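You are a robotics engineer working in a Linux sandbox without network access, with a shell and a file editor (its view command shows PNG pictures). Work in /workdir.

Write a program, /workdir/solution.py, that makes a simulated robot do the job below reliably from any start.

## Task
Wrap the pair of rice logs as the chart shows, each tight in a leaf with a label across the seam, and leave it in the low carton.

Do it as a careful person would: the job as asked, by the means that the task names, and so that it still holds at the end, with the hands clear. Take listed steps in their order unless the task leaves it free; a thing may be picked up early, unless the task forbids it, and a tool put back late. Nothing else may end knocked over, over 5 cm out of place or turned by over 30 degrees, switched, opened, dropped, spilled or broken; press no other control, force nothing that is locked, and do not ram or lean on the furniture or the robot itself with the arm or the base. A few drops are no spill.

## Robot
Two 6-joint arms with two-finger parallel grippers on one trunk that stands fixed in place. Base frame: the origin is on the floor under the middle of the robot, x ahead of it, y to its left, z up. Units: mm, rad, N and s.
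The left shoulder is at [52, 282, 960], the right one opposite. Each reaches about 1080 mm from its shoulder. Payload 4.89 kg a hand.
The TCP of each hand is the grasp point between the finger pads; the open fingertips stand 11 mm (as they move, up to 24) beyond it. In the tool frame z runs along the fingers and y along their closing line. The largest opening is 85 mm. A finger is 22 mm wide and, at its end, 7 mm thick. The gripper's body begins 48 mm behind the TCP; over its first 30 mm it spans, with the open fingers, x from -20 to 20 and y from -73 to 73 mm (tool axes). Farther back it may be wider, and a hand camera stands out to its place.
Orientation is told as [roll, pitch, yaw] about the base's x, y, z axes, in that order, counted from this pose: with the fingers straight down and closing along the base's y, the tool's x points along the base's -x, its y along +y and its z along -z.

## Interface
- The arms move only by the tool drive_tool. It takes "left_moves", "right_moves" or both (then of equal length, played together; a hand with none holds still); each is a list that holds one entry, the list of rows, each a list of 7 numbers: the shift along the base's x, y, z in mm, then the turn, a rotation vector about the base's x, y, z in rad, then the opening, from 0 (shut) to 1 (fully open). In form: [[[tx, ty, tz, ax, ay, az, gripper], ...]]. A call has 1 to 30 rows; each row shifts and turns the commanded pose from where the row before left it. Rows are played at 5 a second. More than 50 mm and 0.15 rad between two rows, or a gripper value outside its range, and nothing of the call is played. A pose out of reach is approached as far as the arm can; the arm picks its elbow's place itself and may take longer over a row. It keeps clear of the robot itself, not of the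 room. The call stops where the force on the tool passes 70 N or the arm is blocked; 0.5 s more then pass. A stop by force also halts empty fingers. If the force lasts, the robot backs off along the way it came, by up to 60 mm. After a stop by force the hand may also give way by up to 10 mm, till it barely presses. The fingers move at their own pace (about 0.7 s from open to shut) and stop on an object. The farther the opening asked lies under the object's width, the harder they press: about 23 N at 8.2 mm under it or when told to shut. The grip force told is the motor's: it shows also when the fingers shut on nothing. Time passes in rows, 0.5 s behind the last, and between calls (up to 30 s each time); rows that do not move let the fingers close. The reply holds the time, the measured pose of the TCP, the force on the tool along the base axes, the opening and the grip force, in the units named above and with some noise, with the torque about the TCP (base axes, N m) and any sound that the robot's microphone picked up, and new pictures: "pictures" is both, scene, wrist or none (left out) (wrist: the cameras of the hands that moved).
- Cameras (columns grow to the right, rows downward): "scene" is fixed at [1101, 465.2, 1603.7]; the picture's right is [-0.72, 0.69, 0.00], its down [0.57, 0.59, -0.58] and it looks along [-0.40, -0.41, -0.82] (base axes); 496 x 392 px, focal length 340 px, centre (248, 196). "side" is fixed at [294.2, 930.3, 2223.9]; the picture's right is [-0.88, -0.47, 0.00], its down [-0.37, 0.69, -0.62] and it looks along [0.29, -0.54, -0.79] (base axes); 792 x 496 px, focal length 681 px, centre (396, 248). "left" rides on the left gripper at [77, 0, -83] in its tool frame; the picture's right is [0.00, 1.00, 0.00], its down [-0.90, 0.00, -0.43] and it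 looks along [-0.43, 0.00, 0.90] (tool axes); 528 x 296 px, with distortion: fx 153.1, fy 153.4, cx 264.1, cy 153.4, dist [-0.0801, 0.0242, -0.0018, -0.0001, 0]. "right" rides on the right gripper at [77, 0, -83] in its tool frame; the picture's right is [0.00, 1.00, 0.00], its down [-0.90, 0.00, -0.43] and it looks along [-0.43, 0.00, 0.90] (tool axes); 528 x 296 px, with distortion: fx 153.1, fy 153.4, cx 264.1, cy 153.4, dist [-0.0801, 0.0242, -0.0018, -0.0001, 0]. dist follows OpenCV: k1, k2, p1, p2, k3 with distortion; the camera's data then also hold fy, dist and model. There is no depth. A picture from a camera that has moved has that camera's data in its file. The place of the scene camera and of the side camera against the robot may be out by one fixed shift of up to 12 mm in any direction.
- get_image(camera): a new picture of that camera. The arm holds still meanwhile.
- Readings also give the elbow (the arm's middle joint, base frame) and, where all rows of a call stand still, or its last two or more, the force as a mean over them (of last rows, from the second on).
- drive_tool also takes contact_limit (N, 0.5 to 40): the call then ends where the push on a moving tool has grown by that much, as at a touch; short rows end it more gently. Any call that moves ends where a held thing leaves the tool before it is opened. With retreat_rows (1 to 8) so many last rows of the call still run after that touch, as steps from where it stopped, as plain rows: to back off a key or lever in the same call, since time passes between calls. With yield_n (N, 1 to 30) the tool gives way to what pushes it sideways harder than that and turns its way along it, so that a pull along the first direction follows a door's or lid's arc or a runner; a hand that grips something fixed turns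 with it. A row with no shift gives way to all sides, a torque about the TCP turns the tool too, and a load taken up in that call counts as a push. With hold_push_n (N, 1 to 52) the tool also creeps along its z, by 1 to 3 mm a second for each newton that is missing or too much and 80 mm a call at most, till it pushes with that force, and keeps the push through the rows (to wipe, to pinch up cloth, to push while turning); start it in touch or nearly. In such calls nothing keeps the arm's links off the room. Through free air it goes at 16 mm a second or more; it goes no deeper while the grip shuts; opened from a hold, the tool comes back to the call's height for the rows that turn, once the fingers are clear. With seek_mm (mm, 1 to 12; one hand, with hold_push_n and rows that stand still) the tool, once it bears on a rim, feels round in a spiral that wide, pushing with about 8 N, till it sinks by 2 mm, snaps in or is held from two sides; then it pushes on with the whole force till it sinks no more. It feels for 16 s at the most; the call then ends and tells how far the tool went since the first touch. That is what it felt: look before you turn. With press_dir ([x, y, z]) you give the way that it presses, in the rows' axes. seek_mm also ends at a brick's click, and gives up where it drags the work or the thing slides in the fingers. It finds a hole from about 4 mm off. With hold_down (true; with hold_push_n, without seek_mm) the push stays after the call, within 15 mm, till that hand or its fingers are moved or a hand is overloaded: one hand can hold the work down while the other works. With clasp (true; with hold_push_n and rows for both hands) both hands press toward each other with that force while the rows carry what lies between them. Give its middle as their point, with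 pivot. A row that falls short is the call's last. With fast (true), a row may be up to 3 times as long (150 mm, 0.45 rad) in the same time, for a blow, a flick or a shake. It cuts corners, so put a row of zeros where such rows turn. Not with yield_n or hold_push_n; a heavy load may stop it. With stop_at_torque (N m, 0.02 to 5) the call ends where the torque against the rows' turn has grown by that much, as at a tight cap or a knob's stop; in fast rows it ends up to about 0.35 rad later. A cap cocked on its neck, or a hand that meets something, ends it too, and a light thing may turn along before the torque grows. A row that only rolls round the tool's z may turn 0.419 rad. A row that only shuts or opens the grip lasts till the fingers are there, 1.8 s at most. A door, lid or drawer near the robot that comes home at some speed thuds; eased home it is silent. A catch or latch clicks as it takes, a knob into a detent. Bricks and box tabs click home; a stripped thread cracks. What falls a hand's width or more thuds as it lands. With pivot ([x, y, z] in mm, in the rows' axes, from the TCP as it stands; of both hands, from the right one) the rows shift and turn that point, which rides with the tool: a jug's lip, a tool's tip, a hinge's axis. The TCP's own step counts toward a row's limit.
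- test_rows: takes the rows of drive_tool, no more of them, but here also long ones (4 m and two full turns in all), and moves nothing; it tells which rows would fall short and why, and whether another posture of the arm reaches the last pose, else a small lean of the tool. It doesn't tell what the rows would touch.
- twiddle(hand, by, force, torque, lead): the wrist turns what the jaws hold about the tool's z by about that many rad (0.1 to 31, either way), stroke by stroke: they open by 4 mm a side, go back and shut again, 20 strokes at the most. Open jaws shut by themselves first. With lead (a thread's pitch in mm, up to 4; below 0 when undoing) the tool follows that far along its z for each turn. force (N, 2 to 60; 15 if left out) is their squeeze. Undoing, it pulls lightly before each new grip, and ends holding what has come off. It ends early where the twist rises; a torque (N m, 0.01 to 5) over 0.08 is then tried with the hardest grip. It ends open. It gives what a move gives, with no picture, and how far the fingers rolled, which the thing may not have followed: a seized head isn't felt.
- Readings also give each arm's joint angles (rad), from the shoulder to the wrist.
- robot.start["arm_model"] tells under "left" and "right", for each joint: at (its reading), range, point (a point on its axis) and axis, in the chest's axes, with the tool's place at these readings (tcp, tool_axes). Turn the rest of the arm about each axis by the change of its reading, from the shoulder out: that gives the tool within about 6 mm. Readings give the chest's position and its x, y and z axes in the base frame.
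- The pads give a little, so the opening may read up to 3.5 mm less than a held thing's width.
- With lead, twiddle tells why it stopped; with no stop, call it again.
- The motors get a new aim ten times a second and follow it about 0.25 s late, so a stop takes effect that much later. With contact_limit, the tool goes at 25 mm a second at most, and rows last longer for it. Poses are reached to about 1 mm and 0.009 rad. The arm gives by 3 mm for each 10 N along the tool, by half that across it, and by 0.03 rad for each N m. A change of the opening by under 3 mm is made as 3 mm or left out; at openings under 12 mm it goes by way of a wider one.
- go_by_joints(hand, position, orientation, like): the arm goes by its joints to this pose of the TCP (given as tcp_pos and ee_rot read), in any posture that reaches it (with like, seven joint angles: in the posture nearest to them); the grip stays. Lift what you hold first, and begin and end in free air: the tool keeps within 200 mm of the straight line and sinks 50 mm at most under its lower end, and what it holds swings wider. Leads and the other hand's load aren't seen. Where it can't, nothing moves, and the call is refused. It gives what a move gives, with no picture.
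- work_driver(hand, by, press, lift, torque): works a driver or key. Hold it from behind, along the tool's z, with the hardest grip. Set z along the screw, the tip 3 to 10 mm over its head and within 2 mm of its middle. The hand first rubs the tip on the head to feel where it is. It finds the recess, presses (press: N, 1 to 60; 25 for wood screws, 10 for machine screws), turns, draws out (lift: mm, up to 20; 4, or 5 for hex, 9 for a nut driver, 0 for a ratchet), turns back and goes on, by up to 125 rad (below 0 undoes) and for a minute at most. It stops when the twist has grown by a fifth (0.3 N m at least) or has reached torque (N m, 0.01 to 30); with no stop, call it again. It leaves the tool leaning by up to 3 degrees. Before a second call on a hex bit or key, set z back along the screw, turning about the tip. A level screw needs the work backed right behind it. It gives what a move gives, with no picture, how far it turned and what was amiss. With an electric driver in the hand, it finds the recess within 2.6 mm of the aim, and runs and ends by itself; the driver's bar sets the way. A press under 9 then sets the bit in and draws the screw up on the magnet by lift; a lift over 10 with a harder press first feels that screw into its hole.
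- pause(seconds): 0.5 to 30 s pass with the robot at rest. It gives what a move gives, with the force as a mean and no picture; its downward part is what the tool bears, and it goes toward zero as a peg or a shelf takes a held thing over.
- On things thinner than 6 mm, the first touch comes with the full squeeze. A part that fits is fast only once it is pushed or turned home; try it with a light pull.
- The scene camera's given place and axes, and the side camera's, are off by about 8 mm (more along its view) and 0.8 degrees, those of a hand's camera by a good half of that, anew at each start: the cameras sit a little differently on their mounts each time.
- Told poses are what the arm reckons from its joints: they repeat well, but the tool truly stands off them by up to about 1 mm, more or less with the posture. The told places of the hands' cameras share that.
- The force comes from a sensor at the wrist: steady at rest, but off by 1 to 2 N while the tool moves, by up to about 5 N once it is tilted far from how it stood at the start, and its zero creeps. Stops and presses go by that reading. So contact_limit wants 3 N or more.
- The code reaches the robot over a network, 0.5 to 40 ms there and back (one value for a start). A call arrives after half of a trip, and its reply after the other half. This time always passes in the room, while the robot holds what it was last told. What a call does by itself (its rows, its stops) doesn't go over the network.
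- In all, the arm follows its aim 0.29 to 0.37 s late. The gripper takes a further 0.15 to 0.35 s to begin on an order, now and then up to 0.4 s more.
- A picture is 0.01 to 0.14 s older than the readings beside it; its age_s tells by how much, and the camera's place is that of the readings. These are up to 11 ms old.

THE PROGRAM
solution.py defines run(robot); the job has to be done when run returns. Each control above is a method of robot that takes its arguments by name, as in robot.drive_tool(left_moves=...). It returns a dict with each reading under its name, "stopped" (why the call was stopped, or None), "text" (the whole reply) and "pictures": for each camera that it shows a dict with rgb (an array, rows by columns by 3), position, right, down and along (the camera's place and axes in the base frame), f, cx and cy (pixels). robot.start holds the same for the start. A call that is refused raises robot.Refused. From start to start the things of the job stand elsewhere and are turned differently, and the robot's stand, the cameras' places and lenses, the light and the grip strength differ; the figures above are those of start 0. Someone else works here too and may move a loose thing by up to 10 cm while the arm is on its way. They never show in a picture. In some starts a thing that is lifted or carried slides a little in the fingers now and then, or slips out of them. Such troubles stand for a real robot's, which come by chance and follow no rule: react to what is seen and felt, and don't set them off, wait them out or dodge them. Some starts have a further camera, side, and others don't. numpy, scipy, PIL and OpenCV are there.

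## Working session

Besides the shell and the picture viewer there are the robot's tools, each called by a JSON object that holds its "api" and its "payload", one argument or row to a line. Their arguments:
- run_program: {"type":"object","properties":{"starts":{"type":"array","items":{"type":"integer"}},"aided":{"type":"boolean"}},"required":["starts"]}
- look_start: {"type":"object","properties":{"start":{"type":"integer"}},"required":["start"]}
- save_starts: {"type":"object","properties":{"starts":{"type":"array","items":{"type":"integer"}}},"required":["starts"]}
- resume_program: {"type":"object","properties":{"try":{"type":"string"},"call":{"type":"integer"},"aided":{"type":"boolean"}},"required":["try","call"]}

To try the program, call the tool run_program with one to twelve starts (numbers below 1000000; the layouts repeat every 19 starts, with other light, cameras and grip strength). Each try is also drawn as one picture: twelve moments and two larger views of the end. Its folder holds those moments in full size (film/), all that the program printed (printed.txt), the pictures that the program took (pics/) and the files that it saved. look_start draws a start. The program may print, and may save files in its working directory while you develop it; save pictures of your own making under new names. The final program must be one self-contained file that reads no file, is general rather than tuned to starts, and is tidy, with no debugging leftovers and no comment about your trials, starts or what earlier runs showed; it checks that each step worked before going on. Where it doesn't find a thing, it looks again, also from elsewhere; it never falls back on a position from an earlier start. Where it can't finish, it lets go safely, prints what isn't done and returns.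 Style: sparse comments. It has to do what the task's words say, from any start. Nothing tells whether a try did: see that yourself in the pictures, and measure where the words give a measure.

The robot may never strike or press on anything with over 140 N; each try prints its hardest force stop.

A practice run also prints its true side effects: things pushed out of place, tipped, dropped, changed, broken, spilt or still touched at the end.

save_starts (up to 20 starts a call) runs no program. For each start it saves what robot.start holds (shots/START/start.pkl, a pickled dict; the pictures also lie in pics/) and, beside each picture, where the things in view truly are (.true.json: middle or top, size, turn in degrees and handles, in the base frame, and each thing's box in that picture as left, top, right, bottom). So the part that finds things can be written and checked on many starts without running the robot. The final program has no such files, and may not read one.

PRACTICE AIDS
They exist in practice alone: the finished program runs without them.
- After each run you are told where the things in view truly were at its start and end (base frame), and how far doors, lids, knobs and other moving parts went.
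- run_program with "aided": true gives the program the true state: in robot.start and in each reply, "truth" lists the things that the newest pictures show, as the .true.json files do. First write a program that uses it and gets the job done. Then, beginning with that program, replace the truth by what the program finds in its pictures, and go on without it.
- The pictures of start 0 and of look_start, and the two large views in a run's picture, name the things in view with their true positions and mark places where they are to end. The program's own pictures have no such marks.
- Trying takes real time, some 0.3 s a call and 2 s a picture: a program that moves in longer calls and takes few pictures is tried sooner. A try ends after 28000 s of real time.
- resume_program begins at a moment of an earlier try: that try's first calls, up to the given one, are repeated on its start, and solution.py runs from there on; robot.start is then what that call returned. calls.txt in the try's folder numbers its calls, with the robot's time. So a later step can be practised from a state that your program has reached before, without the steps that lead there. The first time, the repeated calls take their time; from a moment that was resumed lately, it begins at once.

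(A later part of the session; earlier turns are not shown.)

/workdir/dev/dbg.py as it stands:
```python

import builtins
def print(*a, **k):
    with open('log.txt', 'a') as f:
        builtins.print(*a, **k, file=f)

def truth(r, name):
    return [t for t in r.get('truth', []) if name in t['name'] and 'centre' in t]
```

```bash
cd /workdir && ls && ls dev && wc -l dev/core.py dev/vis.py dev/job.py dev/dev.py dev/dbg.py && cat dev/core.py
```

```text
dev
pics
runs
shots
solution.py
start0
tmp
base.py
chk.py
core.py
dbg.py
dev.py
dry.py
dry2.py
e1.py
e10.py
e11.py
e12.py
e13.py
e14.py
e15.py
e16.py
e2.py
e20.py
e3.py
e4.py
e5.py
e6.py
e7.py
e8.py
e9.py
job.py
kin.py
lay.py
mk.sh
mont.py
off.py
out.sh
prof.py
side.sh
vis.py
  199 dev/core.py
  302 dev/vis.py
  315 dev/job.py
   40 dev/dev.py
    8 dev/dbg.py
  864 total
import itertools

import cv2
import numpy as np
from scipy.optimize import least_squares
from scipy.spatial.transform import Rotation as Rot

UP = np.array([0.0, 0.0, 1.0])
TOOL_DOWN = np.diag([-1.0, 1.0, -1.0])

# Arm geometry, mm.
PLANE_OFFSET, WRIST_LINK, HAND_LENGTH, ARM_REACH = 134.0, 100.0, 242.0, 802.0
FULL_OPEN = 85.0

# The things of the job, mm.
TABLE_Z, BOARD_Z = 740.0, 765.0
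CRUISE_Z = 900.0


class Trouble(Exception):
    """A step did not work."""


def unit(v):
    v = np.asarray(v, float)
    return v / np.linalg.norm(v)


def rot(axis, deg):
    return Rot.from_rotvec(unit(axis) * np.radians(deg)).as_matrix()


def sin(deg):
    return np.sin(np.radians(deg))


def cos(deg):
    return np.cos(np.radians(deg))


def heading(v):
    return np.degrees(np.arctan2(v[1], v[0]))


def wrap(deg, period=360):
    return (deg + period / 2) % period - period / 2


def tool_axes(z, x):
    z = unit(z)
    x = unit(x - z * (x @ z))
    return np.column_stack([x, np.cross(z, x), z])


def tip_length(width):
    """How far the fingertips stand beyond the TCP."""
    return np.sqrt(57.5 ** 2 - (width / 2 - 5.5) ** 2) - 33


def backed(pose, distance):
    return pose[0] - distance * pose[1][:, 2], pose[1]


def raised(pose, height):
    return pose[0] + height * UP, pose[1]


class Frame:
    """A level frame: u ahead, v to its left, heights from the origin."""

    def __init__(self, origin, yaw):
        self.o, self.yaw = np.array(origin, float), yaw
        self.u = np.array([cos(yaw), sin(yaw), 0.0])
        self.v = np.cross(UP, self.u)
        self.axes = np.column_stack([self.u, self.v, UP])

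    def at(self, a, b=0.0, h=0.0):
        return self.o + self.axes @ (a, b, h)

    def world(self, points):
        return self.o + np.asarray(points, float) @ self.axes.T

    def local(self, points):
        return (np.asarray(points, float) - self.o) @ self.axes

    def moved(self, a, b=0.0, turn=0.0):
        return Frame(self.at(a, b), self.yaw + turn)


class Arm:
    def __init__(self, robot, name):
        self.robot, self.name = robot, name
        self.side = 1 if name == 'left' else -1
        self.shoulder = np.array(robot.start['chest position']) + robot.start['arm_model'][name]['point'][0]
        self.mount = np.zeros(6)
        self.reply = robot.start
        self.opening = min(FULL_OPEN, self.width)
        self.p, self.R = self.measured()

    def read(self, key):
        return np.array(self.reply[f'{self.name}_{key}'], float)

    @property
    def width(self):
        return float(self.read('gripper_width'))

    @property
    def squeeze(self):
        return float(self.read('gripper_force'))

    @property
    def pose(self):
        return self.p, self.R

    def measured(self):
        return self.read('tcp_pos'), Rot.from_euler('xyz', self.read('ee_rot')).as_matrix() @ TOOL_DOWN

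    def _wrist(self, p, z):
        """The last wrist link's direction, and the reach to spare, for a tool at p that points along z."""
        w = p - HAND_LENGTH * z - self.shoulder
        pan = heading(w) + self.side * np.degrees(np.arcsin(PLANE_OFFSET / np.hypot(*w[:2])))
        out = np.array([cos(pan), sin(pan), 0.0])
        link = unit(np.cross(z, np.cross(UP, out)))
        joint = w - WRIST_LINK * link
        return link, ARM_REACH - np.hypot(joint @ out, joint[2])

    def spare(self, *poses):
        return min(self._wrist(p, R[:, 2])[1] for p, R in (pose[:2] for pose in poses))

    def roll_of(self, p, R):
        home = -self._wrist(p, R[:, 2])[0]
        return np.degrees(np.arctan2(R[:, 0] @ np.cross(R[:, 2], home), R[:, 0] @ home))

    def rolled(self, p, z, roll):
        return p, tool_axes(z, rot(z, roll) @ -self._wrist(p, z)[0])

    def outward(self, p):
        return unit((p - self.shoulder) * (1, 1, 0))

    def reachable(self, p, R):
        """The pose, drawn toward the shoulder if it lies too far."""
        return p + min(0, self.spare((p, R))) * self.outward(p), R

    def path(self, way, step=45.0, turn=8.3, **options):
        """Goes through the poses (p, R[, opening]); returns why it stopped, or None."""
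        p, R, opening, rows = self.p, self.R, self.opening, []
        for pose in way:
            opening = pose[2] if len(pose) > 2 else opening
            shift, spin = pose[0] - p, Rot.from_matrix(pose[1] @ R.T).as_rotvec()
            n = max(1, int(np.ceil(max(np.linalg.norm(shift) / step, np.degrees(np.linalg.norm(spin)) / turn))))
            rows += [[float(v) for v in (*shift / n, *spin / n, opening / FULL_OPEN)]] * n
            p, R = pose[:2]
        for i in range(0, len(rows), 30):
            self.reply = self.robot.drive_tool(**{f'{self.name}_moves': [rows[i:i + 30]]}, **options)
            if self.reply['stopped']:
                print('STOP', self.name, self.reply['stopped'])
                self.p, self.R = self.measured()
                self.opening = rows[i:i + 30][-1][6] * FULL_OPEN
                return self.reply['stopped']
        self.p, self.R, self.opening = p, R, opening
        miss = np.linalg.norm(self.read('tcp_pos') - p)
        if miss > 3:
            print('SHORT', self.name, p.round(1), self.read('tcp_pos'), 'spare %.0f' % self.spare((p, R)))

    def grip(self, opening):
        return self.path([(self.p, self.R, opening)])

    def route(self, pose, over=None):
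        """Poses that lead up to a height, across without winding the wrist through its stop, and down."""
        p0, p1 = self.p.copy(), pose[0].copy()
        if over is not None:
            p0[2], p1[2] = max(p0[2], over), max(p1[2], over)
        r0, r1 = self.roll_of(p0, self.R), self.roll_of(p1, pose[1])
        z0, z1 = self.R[:, 2], pose[1][:, 2]
        n = int(max(np.linalg.norm(p1 - p0) / 42, np.hypot(r1 - r0, np.degrees(np.arccos(min(1, z0 @ z1)))) / 7)) + 1
        way = [(p0, self.R)] if p0[2] > self.p[2] else []
        way += [self.rolled(p0 + (p1 - p0) * t, unit(z0 + (z1 - z0) * t), r0 + (r1 - r0) * t)
                for t in np.linspace(0, 1, n + 1)[1:]]
        way = [self.reachable(*w) for w in way]
        return (way if p1[2] > pose[0][2] else way[:-1]) + [pose]

    def travel(self, pose, over=CRUISE_Z, opening=None):
        way = self.route(pose[:2], over)
        return self.path(way if opening is None else [(*w, opening) for w in way])

    def park(self):
        p = self.shoulder + (540, 15 * self.side, 20)
        self.travel(self.rolled(p, -UP, 0), opening=FULL_OPEN)

    def view(self, target, distance, roll=0.0, lean=0.0, beyond=0.0):
        """A pose that shows the target, leaning outward as far as the reach asks."""
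        target = np.asarray(target, float)
        while True:
            z = sin(lean) * self.outward(target) - cos(lean) * UP
            p, R = self.rolled(target - distance * z, z, roll)
            pose = p - beyond * R[:, 0], R
            if self.spare(pose) > 10 or lean >= 50:
                return pose
            lean += 2.5
```

```bash
cd /workdir && cat dev/job.py && cat dev/dev.py dev/dbg.py dev/mk.sh dev/out.sh
```

```text
# ---------------------------------------------------------------- poses

LOG_FROM_EDGE = 111.0
FOLD_DEPTH = 2.0


def finger_pose(frame, a, h, tilt, opening, b=0.0, finger=1, camera=-1):
    """Puts the inner tip of the forward finger (1), or the point between the tips (0), at (a, b, h).

    The fingers close along u and point forward by tilt; the camera is on the left (1) or right (-1).
    """
    R = rot(frame.v, -tilt) @ tool_axes(-UP, camera * frame.v)
    return frame.at(a, b, h) - R[:, 2] * tip_length(opening) - R[:, 1] * camera * finger * opening / 2, R, opening


def roll_pose(lane, x, up, turn, depth=2.0):
    """Holds the roll by its sides at x, so far up, turned forward by turn, the tips depth past its axis."""
    return finger_pose(lane, x - depth * sin(turn), 17.3 + up - depth * cos(turn), -turn, 35.0, finger=0)[:2]


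def log_pose(log, tilt, up=0.0):
    """Holds the log by its ends."""
    R = tool_axes(log.u * sin(tilt) - UP * cos(tilt), -log.u)
    return log.at(0, 0, LOG_WIDTH / 2 + up) - (8.5 + tilt / 10) * R[:, 2], R


def pinch_pose(holder, place, skew, back=0.0):
    """Pinches the top of the label at that place, or stands so far back from it."""
    R = tool_axes(holder.u * cos(LABEL_SLOPE) - UP * sin(LABEL_SLOPE), holder.v) @ rot((0, 1, 0), -skew)
    return holder.world(on_plate(7 - back, place)) - tip_length(0) * R[:, 2], R


def label_pose(lane, x, h, skew):
    """Shut fingertips at (x, h) that point back along the lane and hold a label glue up."""
    R = finger_pose(lane, x, h, -55, 0, finger=0, camera=1)[1] @ rot((0, 1, 0), -skew)
    return lane.at(x, 0, h + 11 * sin(skew) * cos(55)) - tip_length(0) * R[:, 2], R


def leaned(pose, axis, angle, pivot):
    turn = rot(axis, angle)
    return pivot + turn @ (pose[0] - pivot), turn @ pose[1]


def within_reach(arm, make, angles=np.arange(0, 36, 1.0), spare=6):
    """The first angle at which the arm reaches all the poses that make gives."""
    for angle in angles:
        if arm.spare(*make(angle)) >= spare:
            return angle
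    raise Trouble('out of reach')


# ---------------------------------------------------------------- the job

class Job:
    def __init__(self, robot):
        self.robot = robot
        self.left, self.right = Arm(robot, 'left'), Arm(robot, 'right')
        self.packed = 0

    def look(self, arm, tag=''):
        return Shot(arm, self.robot.get_image(camera=arm.name)['pictures'][arm.name])

    def note(self, tag, arm=None, lane=None):
        pass

    def survey(self):
        left, right = self.left, self.right
        right.park()
        left.travel(left.view((780, 170, BOARD_Z), 280), opening=FULL_OPEN)
        overview = self.look(left, 'survey')
        self.leaves = spot_leaves(overview)
        middle = (self.leaves[0].o + self.leaves[1].o) / 2
        self.calibrate(left, overview, middle)
        self.board = Frame((self.leaves[0].o + self.leaves[1].o) / 2, self.leaves[0].yaw).moved(27.5)
        self.logs = spot_logs(overview, Frame((0, 0, TRAY_Z), 0), (620, 1000), (-100, 700))
        self.logs.sort(key=lambda log: log.o[0])
        left.park()
        right.travel(right.view((850, -230, BOARD_Z), 290, 0, 15), opening=FULL_OPEN)
        overview = self.look(right, 'survey')
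        leaves = self.leaves
        self.calibrate(right, overview, middle)
        self.leaves = leaves
        self.carton = spot_carton(overview, self.board)
        self.holder = Frame((*spot_blue(overview)[:2], TABLE_Z), 70).moved(-69, -35)
        self.see_holder()
        right.park()

    def calibrate(self, arm, overview, middle):
        shots = [overview]
        for roll in (-85, 0, 85):
            arm.travel(arm.view(middle, 130, roll, 10, 25), over=None)
            shots.append(self.look(arm, 'cal'))
        self.leaves, fitting = align(shots, self.leaves, leaf_outline, LEAFY, (12, 6, 3, 2), calibrate=True)

    def lay_log(self, log, leaf):
        arm = self.left
        bed = leaf.moved(LOG_FROM_EDGE - LEAF_LENGTH / 2)
        tilt = within_reach(arm, lambda t: (raised(log_pose(log, t), 75), raised(log_pose(bed, t), 75)))
        for _ in range(4):
            arm.travel(raised(log_pose(log, tilt), 70), over=850, opening=FULL_OPEN)
            shot = self.look(arm, 'log')
            near = min(spot_logs(shot, log, (-130, 130), (-130, 130)), key=lambda f: np.linalg.norm(f.o - log.o))
            (near,), _ = align([shot], [near], log_outline, RICY, (5, 3))
            moved, log = np.linalg.norm(near.o - log.o), near
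            if moved < 12:
                break
        pose = log_pose(log, tilt)
        arm.path([(*raised(pose, 38), 72)])
        arm.path([pose], step=5, contact_limit=6)
        arm.grip(54); self.note('log', arm)
        pose = log_pose(bed, tilt, 0.7)
        arm.path([raised(arm.pose, 20)], step=12)
        arm.travel(raised(pose, 25), over=raised(pose, 25)[0][2])
        arm.path([raised(pose, 4), pose], step=11)
        arm.grip(70)
        arm.path([raised(pose, 25), (*raised(pose, 75), FULL_OPEN)], step=25)

    def see_bed(self, arm, leaf):
        shot = self.look(arm, 'bed')
        (leaf,), _ = align([shot], [leaf], leaf_outline, LEAFY, (6, 3, 2))
        log = spot_logs(shot, leaf, (-20, 80), (-60, 60))[0]
        (log,), _ = align([shot], [log], log_outline, RICY, (5, 3))
        return leaf, log

    def choose_lane(self, tucker):
        """Where on the board, and which way, to roll: within reach and off any other leaf. Also the reach to spare."""
        options, limit, skew = [], -16 if self.packed == 0 else -BOARD[1] / 2, self.pinch_skew()
        for a, b, yaw in itertools.product(range(-36, 5, 4), range(12, 85, 8), range(-124, -84, 3)):
            lane = Frame(self.board.at(a, b), yaw)
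            corners = self.board.local(lane.moved(12).world(box(116, 66, 0)))
            room = min(BOARD[0] / 2 - np.abs(corners[:, 0]).max(), BOARD[1] / 2 - corners[:, 1].max(),
                       corners[:, 1].min() - limit)
            if room < 0 or abs(self.right.roll_of(*label_pose(lane, 150, 100, skew))) > 168:
                continue
            spare = min(self.left.spare(roll_pose(lane, -20, 55, -42), roll_pose(lane, 50, 0, 25), roll_pose(lane, 50, 0, 0)),
                        tucker.spare(roll_pose(lane, 85, 85, 0), roll_pose(lane, 0, 15, 52), roll_pose(lane, 0, 30, 0)))
            options.append((min(spare, 30) + min(room, 15), lane, spare))
        return max(options, key=lambda option: option[0])[1:]

    def plan_fold(self, leaf):
        """The hand that folds this leaf, the tilt at which it reaches the log, and the lane."""
        def end(tilt):
            return [finger_pose(leaf, LOG_FROM_EDGE - LEAF_LENGTH / 2, 15, tilt, 35, finger=0)]
        plans = []
        for arm in (self.left, self.right):
            lane, spare = self.choose_lane(arm)
            plans.append((min(spare, arm.spare(*end(0)) + 8, 10), arm, lane))
        _, arm, lane = max(plans, key=lambda plan: plan[0])
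        print('lane', self.board.local(lane.o), lane.yaw, _)
        return arm, within_reach(arm, end, spare=1), lane

    def fold(self, arm, leaf, log, tilt):
        edge = leaf.moved(-LEAF_LENGTH / 2)
        s = edge.local(log.o)[0] - 0.5
        def at(*where):
            return finger_pose(edge, *where)
        arm.travel(at(-30, 40, 45, 0), over=None, opening=0)
        arm.path([at(-15, -12, 45, 0), at(3, -13, 45, 0), at(12, 3, 45, 0), at(28, 24, 40, 0), at(s - 55, 38, 30, 0)], step=12)
        arm.grip(39)
        arm.path([at(s - 10, 39, 26, 39), at(s + 6, 37, 25, 39), at(s + 12, 35, 21, 39), at(s + 18.5, 27, 12, 39),
                  at(s + 19.5, 19 + 19.5 * sin(tilt), tilt, 39), at(s + 19.5, 17 - FOLD_DEPTH + 19.5 * sin(tilt), tilt, 39)], step=6, turn=4.6)
        arm.grip(33); self.note('fold', arm, edge.moved(s))

    def tuck(self, arm, leaf, lane):
        def at(*where):
            return roll_pose(lane, *where, depth=FOLD_DEPTH)
        arm.path([arm.reachable(arm.p + 10 * leaf.u + up * UP, arm.R) for up in (30, 70)], step=15)
        arm.travel(at(85, 85, 0), over=None)
        arm.path([at(85, 72, 0), at(62, 66, 0), at(44, 58, 0), at(27, 44, 3), at(15, 30, 15), at(6, 20, 35), at(0, 15, 52)], step=8, turn=5.7)
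        arm.path([at(-2, 8, 50), at(-4, 3.5, 45), at(-6, -0.5, 38.7)], step=2)
        arm.path([at(-22, -0.5, 38.7)], step=3); self.note('drawn', arm, lane)
        arm.grip(42)
        clear = arm.p + 10 * UP + 14 * lane.u, arm.R
        arm.path([(arm.p + 3 * UP + lane.u, arm.R), clear, backed(clear, 25)], step=6)

    def see_roll(self, lane, x):
        arm = self.left
        p, R = roll_pose(lane, x, 32, 0)
        arm.travel((p - 45 * lane.v, R), over=p[2], opening=70)
        shot = self.look(arm, 'roll')
        seen = spot_roll(shot, lane, x)
        if seen is None or bare_rice(shot, seen[0]) > 0.3:
            raise Trouble('the roll has come open')
        roll, tail = seen
        x, b, _ = lane.local(roll.o)
        print('   seen x %.1f b %.1f yaw %.1f tail %.0f fit %.2f guess %.1f rice %.2f' % (x, b, roll.yaw - lane.yaw, tail, *spot_roll.fit, bare_rice(shot, roll)), end=' ')
        self.note('roll', None, lane)
        return x, tail

    def take(self, arm, lane, x, turn, depth=2.0):
        pose = roll_pose(lane, x, 0, turn, depth)
        arm.travel(backed(pose, 38), over=None, opening=46)
        arm.path([backed(pose, 10), pose], step=14)
        arm.grip(33.5); self.note('take', arm)

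    def turn(self, lane, x, start, end, depth=2.0):
        angles = np.linspace(start, end, int(np.ceil((end - start) / 8)) + 1)[1:]
        xs = x + 0.92 * ROLL_RADIUS * np.radians(angles - start)
        self.left.path([roll_pose(lane, a, 0, t, depth) for a, t in zip(xs, angles)])
        return xs[-1]

    def release(self, arm):
        arm.grip(45)
        arm.path([backed(arm.pose, 30)], step=15)

    def stroke(self, lane, x):
        self.take(self.left, lane, x, -30)
        x = self.turn(lane, x, -30, 22)
        self.release(self.left)
        return self.see_roll(lane, x)

    def see_holder(self):
        arm = self.right
        for _ in range(3):
            arm.travel(arm.view(self.holder.world(on_plate(31, 0)) + 90 * self.holder.u, 70, 0, 15), over=920, opening=FULL_OPEN)
            holder, self.labels = spot_holder(self.look(arm, 'holder'), self.holder, 48)
            moved, self.holder = np.linalg.norm(holder.o - self.holder.o), holder
            if moved < 25:
                break
        print('holder', holder.o, holder.yaw, self.labels, spot_holder.fit)

    def pinch_skew(self):
        """How far askew the fingers must take the next label to reach it."""
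        return within_reach(self.right, lambda skew: [pinch_pose(self.holder, self.labels[0], skew, back) for back in (0, 50)])

    def fetch_label(self):
        arm = self.right
        self.see_holder()
        skew = self.pinch_skew()
        def at(back):
            return pinch_pose(self.holder, self.labels[0], skew, back)
        arm.travel(at(50), over=920, opening=20)
        arm.path([at(20), at(0)], step=20)
        arm.grip(0); self.note('label skew %.0f' % skew, arm)
        face = self.holder.u * sin(LABEL_SLOPE) + UP * cos(LABEL_SLOPE)
        peeled = at(-12)[0] + 32 * face
        arm.path([(peeled, arm.R), (peeled + 25 * face, arm.R)], step=8)
        self.labels = self.labels[1:]
        return skew

    def put_label(self, lane, x):
        left, right = self.left, self.right
        left.path([(left.p + 40 * UP - 60 * lane.u, left.R)])
        skew = self.fetch_label()
        start, tip = -20, 32
        right.travel(label_pose(lane, tip + 90, 120, skew), over=960)
        self.take(left, lane, x, -27, 1.0)
        left.path([roll_pose(lane, x, 20, -27, 1.0), roll_pose(lane, start, 55, -42, 1.0)], step=10)
        right.path([label_pose(lane, tip + d, h, skew) for d, h in ((60, 60), (40, 40), (15, 15), (0, 7.5))], step=15)
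        print('laid', spot_laid_label(self.look(right, 'laid'), lane, tip), end=' '); self.note('laid', right, lane)
        left.path([roll_pose(lane, start + d, h, -42, 1.0) for d, h in ((11, 30), (11, 22), (7, 15), (3, 8), (0, 0.5))], step=4)
        self.note('landed', left, lane)
        x = self.turn(lane, start, -42, -20, 1.0)
        right.path([raised(right.pose, 4)])
        right.grip(14)
        right.path([(right.p + 20 * lane.u + 8 * UP, right.R)], step=2)
        right.path([(right.p + 100 * lane.u + 80 * UP, right.R)])
        x = self.turn(lane, x, -20, 22, 1.0)
        self.release(left)
        right.park()
        return x

    def pack(self, lane, x):
        roll = lane.moved(x)
        carton = Frame(self.carton.o + (CARTON_Z - TABLE_Z) * UP, wrap(self.carton.yaw + 90, 180) - 90)
        place = 30 if self.packed == 0 else -30
        def poses(arm, lean):
            return [leaned(roll_pose(f, 0, 0, 0, 4.0), f.u, lean, f.at(0, 0, 17)) for f in (roll, carton.moved(place))]
        arm = max((self.left, self.right), key=lambda arm: min(arm.spare(*poses(arm, 0)), 10))
        lean = within_reach(arm, lambda lean: [raised(p, 40) for p in poses(arm, lean)])
        print('pack', arm.name, lean)
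        if arm is self.right:
            self.left.park()
        here, there = poses(arm, lean)
        arm.travel(backed(here, 38), over=here[0][2] + 38 if arm is self.left else 880, opening=48)
        arm.path([backed(here, 10), here], step=14)
        arm.grip(33.3); self.note('take', arm)
        arm.path([raised(here, 35)], step=12)
        arm.travel(raised(there, 56), over=None)
        arm.path([raised(there, 10), raised(there, 0.5)], step=12)
        arm.grip(46)
        arm.path([backed(there, 30), raised(there, 90)], step=20)
        self.look(arm, 'packed'); self.note('packed', None, carton)
        self.packed += 1
        if arm is self.right:
            arm.park()

    def wrap_one(self, leaf, log):
        self.lay_log(log, leaf)
        arm, tilt, lane = self.plan_fold(leaf)
        if arm is self.right:
            self.left.park()
            arm.travel(arm.view(leaf.at(20), 100), opening=FULL_OPEN)
        leaf, log = self.see_bed(arm, leaf)
        print('bed', arm.name, tilt, leaf.local(log.o) + (82.5, 0, 0), log.yaw - leaf.yaw)
        self.fold(arm, leaf, log, tilt)
        self.tuck(arm, leaf, lane)
        if arm is self.right:
            arm.park()
        x, tail = self.see_roll(lane, -18)
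        for _ in range(2):
            x, tail = self.stroke(lane, x)
        x = self.put_label(lane, x)
        x, tail = self.see_roll(lane, x)
        for _ in range(4):
            x, tail = self.stroke(lane, x)
        self.pack(lane, x)

    def run(self):
        self.survey()
        for leaf, log in zip(self.leaves, self.logs):
            self.wrap_one(leaf, log)
        self.left.park()

np.set_printoptions(precision=1, suppress=True, linewidth=200)
class DevJob(Job):
    last = {}
    def look(self, arm, tag=''):
        self.last = r = self.robot.get_image(camera=arm.name)
        with open('shots.txt', 'a') as f:
            import json
            f.write(json.dumps([tag, arm.name, arm.mount.tolist(), [t for t in r.get('truth', []) if 'centre' in t], getattr(self, 'lane', None) and [*self.lane.o, self.lane.yaw]]) + '\n')
        return Shot(arm, r['pictures'][arm.name])
    def plan_fold(self, *a):
        r = super().plan_fold(*a); self.lane = r[2]
        return r
    def note(self, tag, arm=None, g=None):
        if arm:
            print('[%s t%.0f Fz%.0f w%.1f g%.0f]' % (tag, arm.reply['t'], arm.read('ft_force')[2], arm.width, arm.squeeze), end=' ' if g or tag == 'take' else '\n')
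        if g is None:
            return
        if tag in ('fold', 'drawn', 'landed'):
            self.look(arm, 'dbg')
        r = self.last
        f = lambda c, d: '(%.0f/%.0f h%.0f b%.0f)' % (g.local(c)[0], g.local(d)[0], (g.local(c)[2] + g.local(d)[2]) / 2, (g.local(c)[1] + g.local(d)[1]) / 2)
        near = lambda name: [t for t in sorted(truth(r, name), key=lambda t: np.linalg.norm(np.array(t['centre']) - g.at(10)))[:1 + (tag == 'packed')] if np.linalg.norm(np.array(t['centre']) - g.o) < 120]
        s = '|'
        for t in near('leaf'):
            c = t['own_corners']
            s += ' in' + f(c[1], c[2]) + ' out' + f(c[0], c[3]) + ' top %.0f' % (t['top_z'] - g.o[2])
        for t in near('log'):
            s += ' log(%.0f %.0f h%.0f)' % tuple(g.local(t['centre'])) + ' box %.0f' % (t['foot_top_z'][1] - t['foot_top_z'][0])
        for t in near('sticky label'):
            c = t['own_corners']
            s += ' label' + f(c[0], c[1]) + f(c[2], c[3])
        print(s)

def run(robot):
    try:
        DevJob(robot).run()
    except Exception:
        import traceback
        print(traceback.format_exc())

import builtins
def print(*a, **k):
    with open('log.txt', 'a') as f:
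        builtins.print(*a, **k, file=f)

def truth(r, name):
    return [t for t in r.get('truth', []) if name in t['name'] and 'centre' in t]
#!/bin/bash
cd /workdir; cat dev/core.py dev/vis.py dev/job.py dev/dbg.py ${1:-dev/dev.py} > solution.py
#!/bin/bash
for d in $(ls -d runs/$1_start* | sort -V); do echo "== $d"; cat $d/printed.txt; cat $(find $d -name log.txt) </dev/null; done
```

```bash
cd /workdir && cat dev/vis.py
```

```text
# ---------------------------------------------------------------- seeing

LEAF_LENGTH, LEAF_WIDTH = 165.0, 70.0
LOG_LENGTH, LOG_WIDTH = 58.0, 33.0
TRAY_Z, CARTON_Z = 744.0, 744.0
CARTON = (170.0, 140.0, 40.0)

# Linear mixes of red, green and blue that fall off at a thing's edge.
LEAFY, RICY, BLUISH, BROWNISH = (-1, 1, -0.2), (1, 0, 0), (-1, 0, 0.8), (0.8, 0, -1)


class Shot:
    """A hand camera's picture, balanced so that the table is white."""

    def __init__(self, arm, picture):
        self.arm = arm
        self.position = np.array(picture['position'], float)
        self.axes = Rot.from_matrix(np.column_stack([picture[k] for k in ('right', 'down', 'along')])).as_matrix()
        self.focal = np.array([picture['f'], picture.get('fy', picture['f'])])
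        self.centre = np.array([picture['cx'], picture['cy']]) + PIXEL
        self.dist = np.array(picture.get('dist', np.zeros(5)), float)
        rgb = picture['rgb'].astype(np.float32)
        pale = rgb[rgb.min(2) > 0.72 * rgb.max(2)]
        self.rgb = rgb / np.median(pale[pale[:, 1] >= np.percentile(pale[:, 1], 70)], 0)

    def camera(self, mount=None):
        mount = self.arm.mount if mount is None else mount
        return self.position + self.axes @ mount[:3], self.axes @ Rot.from_rotvec(mount[3:], degrees=True).as_matrix()

    def project(self, points, mount=None):
        eye, axes = self.camera(mount)
        c = (points - eye) @ axes
        x, y = np.moveaxis(np.clip(c[..., :2] / np.maximum(c[..., 2:], 1e-3), -4, 4), -1, 0)
        k1, k2, p1, p2, k3 = self.dist
        r2 = x * x + y * y
        gain = 1 + r2 * (k1 + r2 * (k2 + r2 * k3))
        bent = (x * gain + 2 * p1 * x * y + p2 * (r2 + 2 * x * x), y * gain + 2 * p2 * x * y + p1 * (r2 + 2 * y * y))
        return np.stack(bent, -1) * self.focal + self.centre

    def sample(self, pixels):
        """Colours at a two-dimensional array of pixels; NaN outside the picture."""
        return cv2.remap(self.rgb, pixels.astype(np.float32), None, cv2.INTER_LINEAR, borderValue=(np.nan,) * 3)

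    def plan(self, frame, a, b, h=0.0):
        """The colours on a level plane at one cell a millimetre, indexed [a, b], and the cells' places."""
        cells = np.stack(np.meshgrid(np.arange(*a), np.arange(*b), [h], indexing='ij'), -1)[:, :, 0]
        return self.sample(self.project(frame.world(cells))), cells


def shares(rgb):
    return np.moveaxis(rgb / (rgb.sum(-1, keepdims=True) + 0.05), -1, 0)


def is_green(rgb):
    r, g, b = shares(rgb)
    return (g - r > 0.035) & (g - b > 0.035)


def is_blue(rgb):
    r, g, b = shares(rgb)
    return (b - r > 0.15) & (b > g)


def is_brown(rgb):
    r, g, b = shares(rgb)
    return (r - b > 0.14) & (r - g > 0.04) & (g > b)


def patches(mask, cells, least, gap=3):
    """The cells of each connected patch of at least so many cells, largest first."""
    kernel = np.ones((gap, gap), np.uint8)
    mask = cv2.morphologyEx(cv2.morphologyEx(mask.astype(np.uint8), cv2.MORPH_CLOSE, kernel), cv2.MORPH_OPEN, kernel)
    _, ids, stats, _ = cv2.connectedComponentsWithStats(mask)
    order = 1 + np.argsort(-stats[1:, cv2.CC_STAT_AREA])
    return [cells[ids == i] for i in order if stats[i, cv2.CC_STAT_AREA] >= least]


def rectangle(patch):
    """Middle, heading of the long side, length and width."""
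    middle, (length, width), yaw = cv2.minAreaRect(patch[:, :2].astype(np.float32))
    if width > length:
        length, width, yaw = width, length, yaw + 90
    return np.array(middle), wrap(yaw, 180), length, width


def box(length, width, *heights):
    return np.array([(a * length / 2, b * width / 2, h) for h in heights for a in (-1, 1) for b in (-1, 1)])


def silhouette(shot, frame, corners):
    """The edges of a convex body's outline, in its own frame, with the inside on their left as the camera sees it."""
    eye, axes = shot.camera()
    c = (frame.world(corners) - eye) @ axes
    ring = corners[cv2.convexHull((c[:, :2] / c[:, 2:] * 1000).astype(np.float32), returnPoints=False)[::-1, 0]]
    return list(zip(ring, np.roll(ring, -1, 0)))


def edge_points(shot, frame, edges, mix, search):
    """For points along the edges: the points, the nearby pixels where the mix falls off most, the normals."""
    points, ahead = [], []
    for start, end in edges:
        length = np.linalg.norm(end - start)
        for t in np.arange(2.0, length - 1.9, 2.5):
            points.append(start + (end - start) * t / length)
            ahead.append(start + (end - start) * (t + 1) / length)
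    points = np.array(points)
    pixels = shot.project(frame.world(points))
    along = shot.project(frame.world(ahead)) - pixels
    normals = along[:, ::-1] * (-1, 1) / (np.linalg.norm(along, axis=1, keepdims=True) + 1e-9)
    offsets = np.arange(-search - 1.5, search + 1.6, 0.25)
    rgb = shot.sample(pixels[:, None] + offsets[:, None] * normals[:, None])
    profile = np.nan_to_num(rgb) @ np.array(mix, float)
    fall = profile[:, :-8] - profile[:, 8:]
    peak = fall.max(1, keepdims=True)
    near = np.abs(np.arange(fall.shape[1]) - fall.argmax(1)[:, None]) <= 6
    weight = np.maximum(fall - 0.5 * peak, 0) * near + 1e-9
    found = pixels + normals * (weight @ offsets[4:-4] / weight.sum(1))[:, None]
    good = np.isfinite(rgb).all((1, 2)) & (peak[:, 0] > 0.05)
    return points[good], found[good], normals[good], len(points)


def align(shots, frames, outline, mix, searches=(6, 3, 2), calibrate=False):
    """Fits the frames, and if asked the camera's mount, to the edges. Also tells the share of edge that fits."""
    arm = shots[0].arm
    for search in searches:
        seen = [(shot, i, *edge_points(shot, frame, outline(shot, frame), mix, search))
                for shot in shots for i, frame in enumerate(frames)]
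        count = 3 * len(frames)

        def misses(x):
            mount = x[count + 1:] if calibrate else None
            moved = [frame.moved(*x[3 * i:3 * i + 3]) for i, frame in enumerate(frames)]
            out = [((shot.project(moved[i].world(points), mount) - found) * normals).sum(1) + x[count]
                   for shot, i, points, found, normals, _ in seen]
            return np.concatenate(out + [x[:count] / 20, x[count:count + 1], x[count + 1:] / MOUNT_SPREAD[:len(x) - count - 1]])

        x = np.r_[np.zeros(count + 1), arm.mount if calibrate else []]
        x = least_squares(misses, x, loss='cauchy', f_scale=search / 4).x
        fitting = np.sum(np.abs(misses(x)[:-len(x)]) < 1.2) / sum(s[-1] for s in seen)
        frames = [frame.moved(*x[3 * i:3 * i + 3]) for i, frame in enumerate(frames)]
        if calibrate:
            arm.mount = x[count + 1:]
    align.grow = x[count]
    return frames, fitting


MOUNT_SPREAD = np.array([8.0, 8.0, 8.0, 1.0, 1.0, 1.0])
PIXEL = -0.5
ON_BOARD = Frame((0, 0, BOARD_Z), 0)


def leaf_outline(shot, frame):
    return silhouette(shot, frame, box(LEAF_LENGTH, LEAF_WIDTH, 0.5))


def spot_leaves(shot):
    """Open leaves, each by its middle, from left to right."""
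    rgb, cells = shot.plan(ON_BOARD, (600, 1050), (-350, 500))
    leaves = []
    for patch in patches(is_green(rgb), cells, 6000, 5):
        middle, yaw, length, width = rectangle(patch)
        if abs(length - LEAF_LENGTH) < 25 and abs(width - LEAF_WIDTH) < 15:
            leaves.append(Frame((*middle, BOARD_Z), yaw))
    return sorted(leaves, key=lambda leaf: -leaf.o[1])


def is_rice(rgb):
    r, g, b = shares(rgb)
    return (r - b > 0.018) & (g - b > 0.012) & (np.abs(r - g) < 0.03) & (rgb[..., 0] > 0.3)


def prism(radius, length, height, sides=16):
    """A roll that lies across its frame, its axis at the given height."""
    turns = np.arange(0.5, sides) * 360 / sides
    return np.array([(radius * sin(t), b, height + radius * cos(t)) for t in turns for b in (-length / 2, length / 2)])


def log_outline(shot, frame):
    return silhouette(shot, frame, prism(17.3, LOG_LENGTH - 4, LOG_WIDTH / 2, 8))


def spot_logs(shot, frame, a, b):
    """Bare logs within bounds in the frame, each by a frame on its support whose u runs across it."""
    rgb, cells = shot.plan(frame, a, b, LOG_WIDTH / 2 + 2)
    logs = []
    for patch in patches(is_rice(cv2.GaussianBlur(rgb, (0, 0), 1.2)), cells, 1100, 5):
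        middle, _, length, width = rectangle(patch)
        if 45 < length < 90 and 26 < width < 55:
            yaw = heading(np.linalg.eigh(np.cov(patch[:, :2].T))[1][:, 0])
            logs.append(Frame(frame.at(*middle), wrap(frame.yaw + yaw, 180)))
    return logs


def carton_outline(shot, frame):
    return silhouette(shot, frame, box(*CARTON[:2], 0, CARTON[2]))


def spot_carton(shot, board):
    """The carton, by a frame on the table whose u runs along it."""
    rgb, cells = shot.plan(Frame((0, 0, TABLE_Z), 0), (560, 1000), (-560, 200), CARTON[2] - 5)
    off_board = (np.abs(board.local(cells)[..., :2]) > (BOARD[0] / 2 + 15, BOARD[1] / 2 + 15)).any(-1)
    for patch in patches(is_brown(rgb) & off_board, cells, 14000, 9):
        middle, yaw, length, width = rectangle(patch)
        if abs(length - CARTON[0]) < 35 and abs(width - CARTON[1]) < 35:
            fits = [align([shot], [Frame((*middle, TABLE_Z), yaw + turn)], carton_outline, BROWNISH, (9, 5, 2))
                    for turn in (0, 90)]
            (carton,), fitting = max(fits, key=lambda fit: fit[1])
            spot_carton.fit = [f[1] for f in fits]
            if fitting > 0.5:
                return carton


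BOARD = (180.0, 270.0)
LABEL_LENGTH, LABEL_WIDTH = 62.0, 28.0
LABEL_SLOPE, LABEL_TOP, LABEL_PLACES = 52.7, 858.0 - TABLE_Z, (27.0, -27.0)
PLATE_EDGE, PLATE_HALF = 40.5, 64.0


def on_plate(s, b):
    """A point so far down the labels' slope, in the holder's frame, whose origin is under the labels' tops."""
    return np.array([s * cos(LABEL_SLOPE), b, LABEL_TOP - s * sin(LABEL_SLOPE)])


def holder_outline(places):
    ring = [(75, PLATE_HALF), (PLATE_EDGE, PLATE_HALF)]
    for b in places:
        near, far = b + LABEL_WIDTH / 2, b - LABEL_WIDTH / 2
        ring += [(PLATE_EDGE, near), (LABEL_LENGTH, near), (LABEL_LENGTH, far), (PLATE_EDGE, far)]
    ring = [on_plate(*p) for p in ring + [(PLATE_EDGE, -PLATE_HALF), (75, -PLATE_HALF)]]
    return lambda shot, frame: list(zip(ring, ring[1:]))


def spot_blue(shot):
    """The middle of the label holder's dark blue."""
    rgb, cells = shot.plan(Frame((0, 0, TABLE_Z), 0), (720, 1250), (-600, 150), 45)
    found = patches(is_blue(rgb) & (rgb[..., 1] < 0.56 * rgb[..., 2]), cells, 3000, 7)
    return found[0].mean(0) + TABLE_Z * UP if found else None


def spot_holder(shot, guess, spread):
    """The holder's frame and the places on it that still have a label."""
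    blue = [on_plate(s, b) for s in (45, 56, 71) for b in (-58, -48, -7, 7, 48, 58)]
    blue += [on_plate(71, b) for b in (-27, 27)] + [(a, 55, 10) for a in (70, 105, 140)] + [(143, 25, 10)]
    clear = [on_plate(s, b) for s in (20, 35) for b in (-58, -48, -7, 7, 48, 58)] + [on_plate(48, -71)]
    clear += [(a, 78, 5) for a in (90, 115, 140)] + [(168, b, 5) for b in (-20, 20, 50)]
    feet = np.array([[on_plate(s, b + off) for s in (46, 56) for off in (-9, 0, 9)] for b in LABEL_PLACES])
    points = np.vstack([blue, clear, *feet])
    holder = guess
    for reach, step, turns in ((spread, 4, np.arange(-48, 49, 4)), (4, 1, np.arange(-4, 5, 1))):
        shifts = np.stack(np.meshgrid(*[np.arange(-reach, reach + 1, step)] * 2, [0]), -1).reshape(-1, 3) @ holder.axes.T
        best = -np.inf
        for turn in turns:
            turned = holder.moved(0, 0, turn).world(points)
            hits = is_blue(shot.sample(shot.project(turned + shifts[:, None])))
            bare = hits[:, -feet.size // 3:].reshape(len(shifts), 2, -1).sum(2)
            score = hits[:, :len(blue)].sum(1) - hits[:, len(blue):len(blue) + len(clear)].sum(1)
            score = score - bare.min(1) - np.minimum(bare.max(1), 7 - bare.max(1))
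            i = score.argmax()
            if score[i] > best:
                best, found = score[i], Frame(holder.o + shifts[i], holder.yaw + turn)
                places = [b for b, n in zip(LABEL_PLACES, bare[i]) if n < 3]
        holder = found
    (holder,), fitting = align([shot], [holder], holder_outline(places), BLUISH, (4, 3, 2))
    spot_holder.fit = best, fitting
    return (holder, places) if fitting > 0.6 and places else None


ROLL_RADIUS, FACET = 18.2, 15.0


def roll_outline(shot, frame):
    return silhouette(shot, frame, prism(ROLL_RADIUS + 0.3, LEAF_WIDTH, 17.8))


def spot_roll(shot, lane, x):
    """The roll near x in the lane, and how far its leaf reaches ahead of its middle."""
    rgb, cells = shot.plan(lane, (x - 50, x + 30), (-28, 29), ROLL_RADIUS)
    sides = is_green(rgb)[:, np.abs(cells[0, :, 1]) > 17].mean(1) > 0.5
    if not sides.any() or sides[0]:
        return None
    guess = lane.moved(cells[sides.argmax(), 0, 0] + ROLL_RADIUS)
    (roll,), fitting = align([shot], [guess], roll_outline, LEAFY, (5, 3, 2))
    rgb, cells = shot.plan(roll, (0, 70), (-32, -19))
    leaf = is_green(rgb).mean(1) > 0.5
    spot_roll.fit = fitting, lane.local(guess.o)[0]
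    return (roll, float(np.flatnonzero(leaf).max(initial=0))) if fitting > 0.3 else None


def bare_rice(shot, roll):
    """The share of the roll's upper side that shows rice."""
    return is_rice(shot.plan(roll, (-25, 12), (-22, 23), LOG_WIDTH - 3)[0]).mean()


def spot_laid_label(shot, lane, tip):
    """Where the free end of the label that the fingers hold at tip lies on the board, and how far to the side."""
    rgb, cells = shot.plan(lane, (tip - 85, tip - 20), (-40, 41), 1)
    r, g, b = shares(rgb)
    found = patches((r - b < 0.1) & (rgb[..., 2] > 0.35), cells, 350, 5)
    if found:
        return np.percentile(found[0][:, 0], 2), np.median(found[0][:, 1])
```

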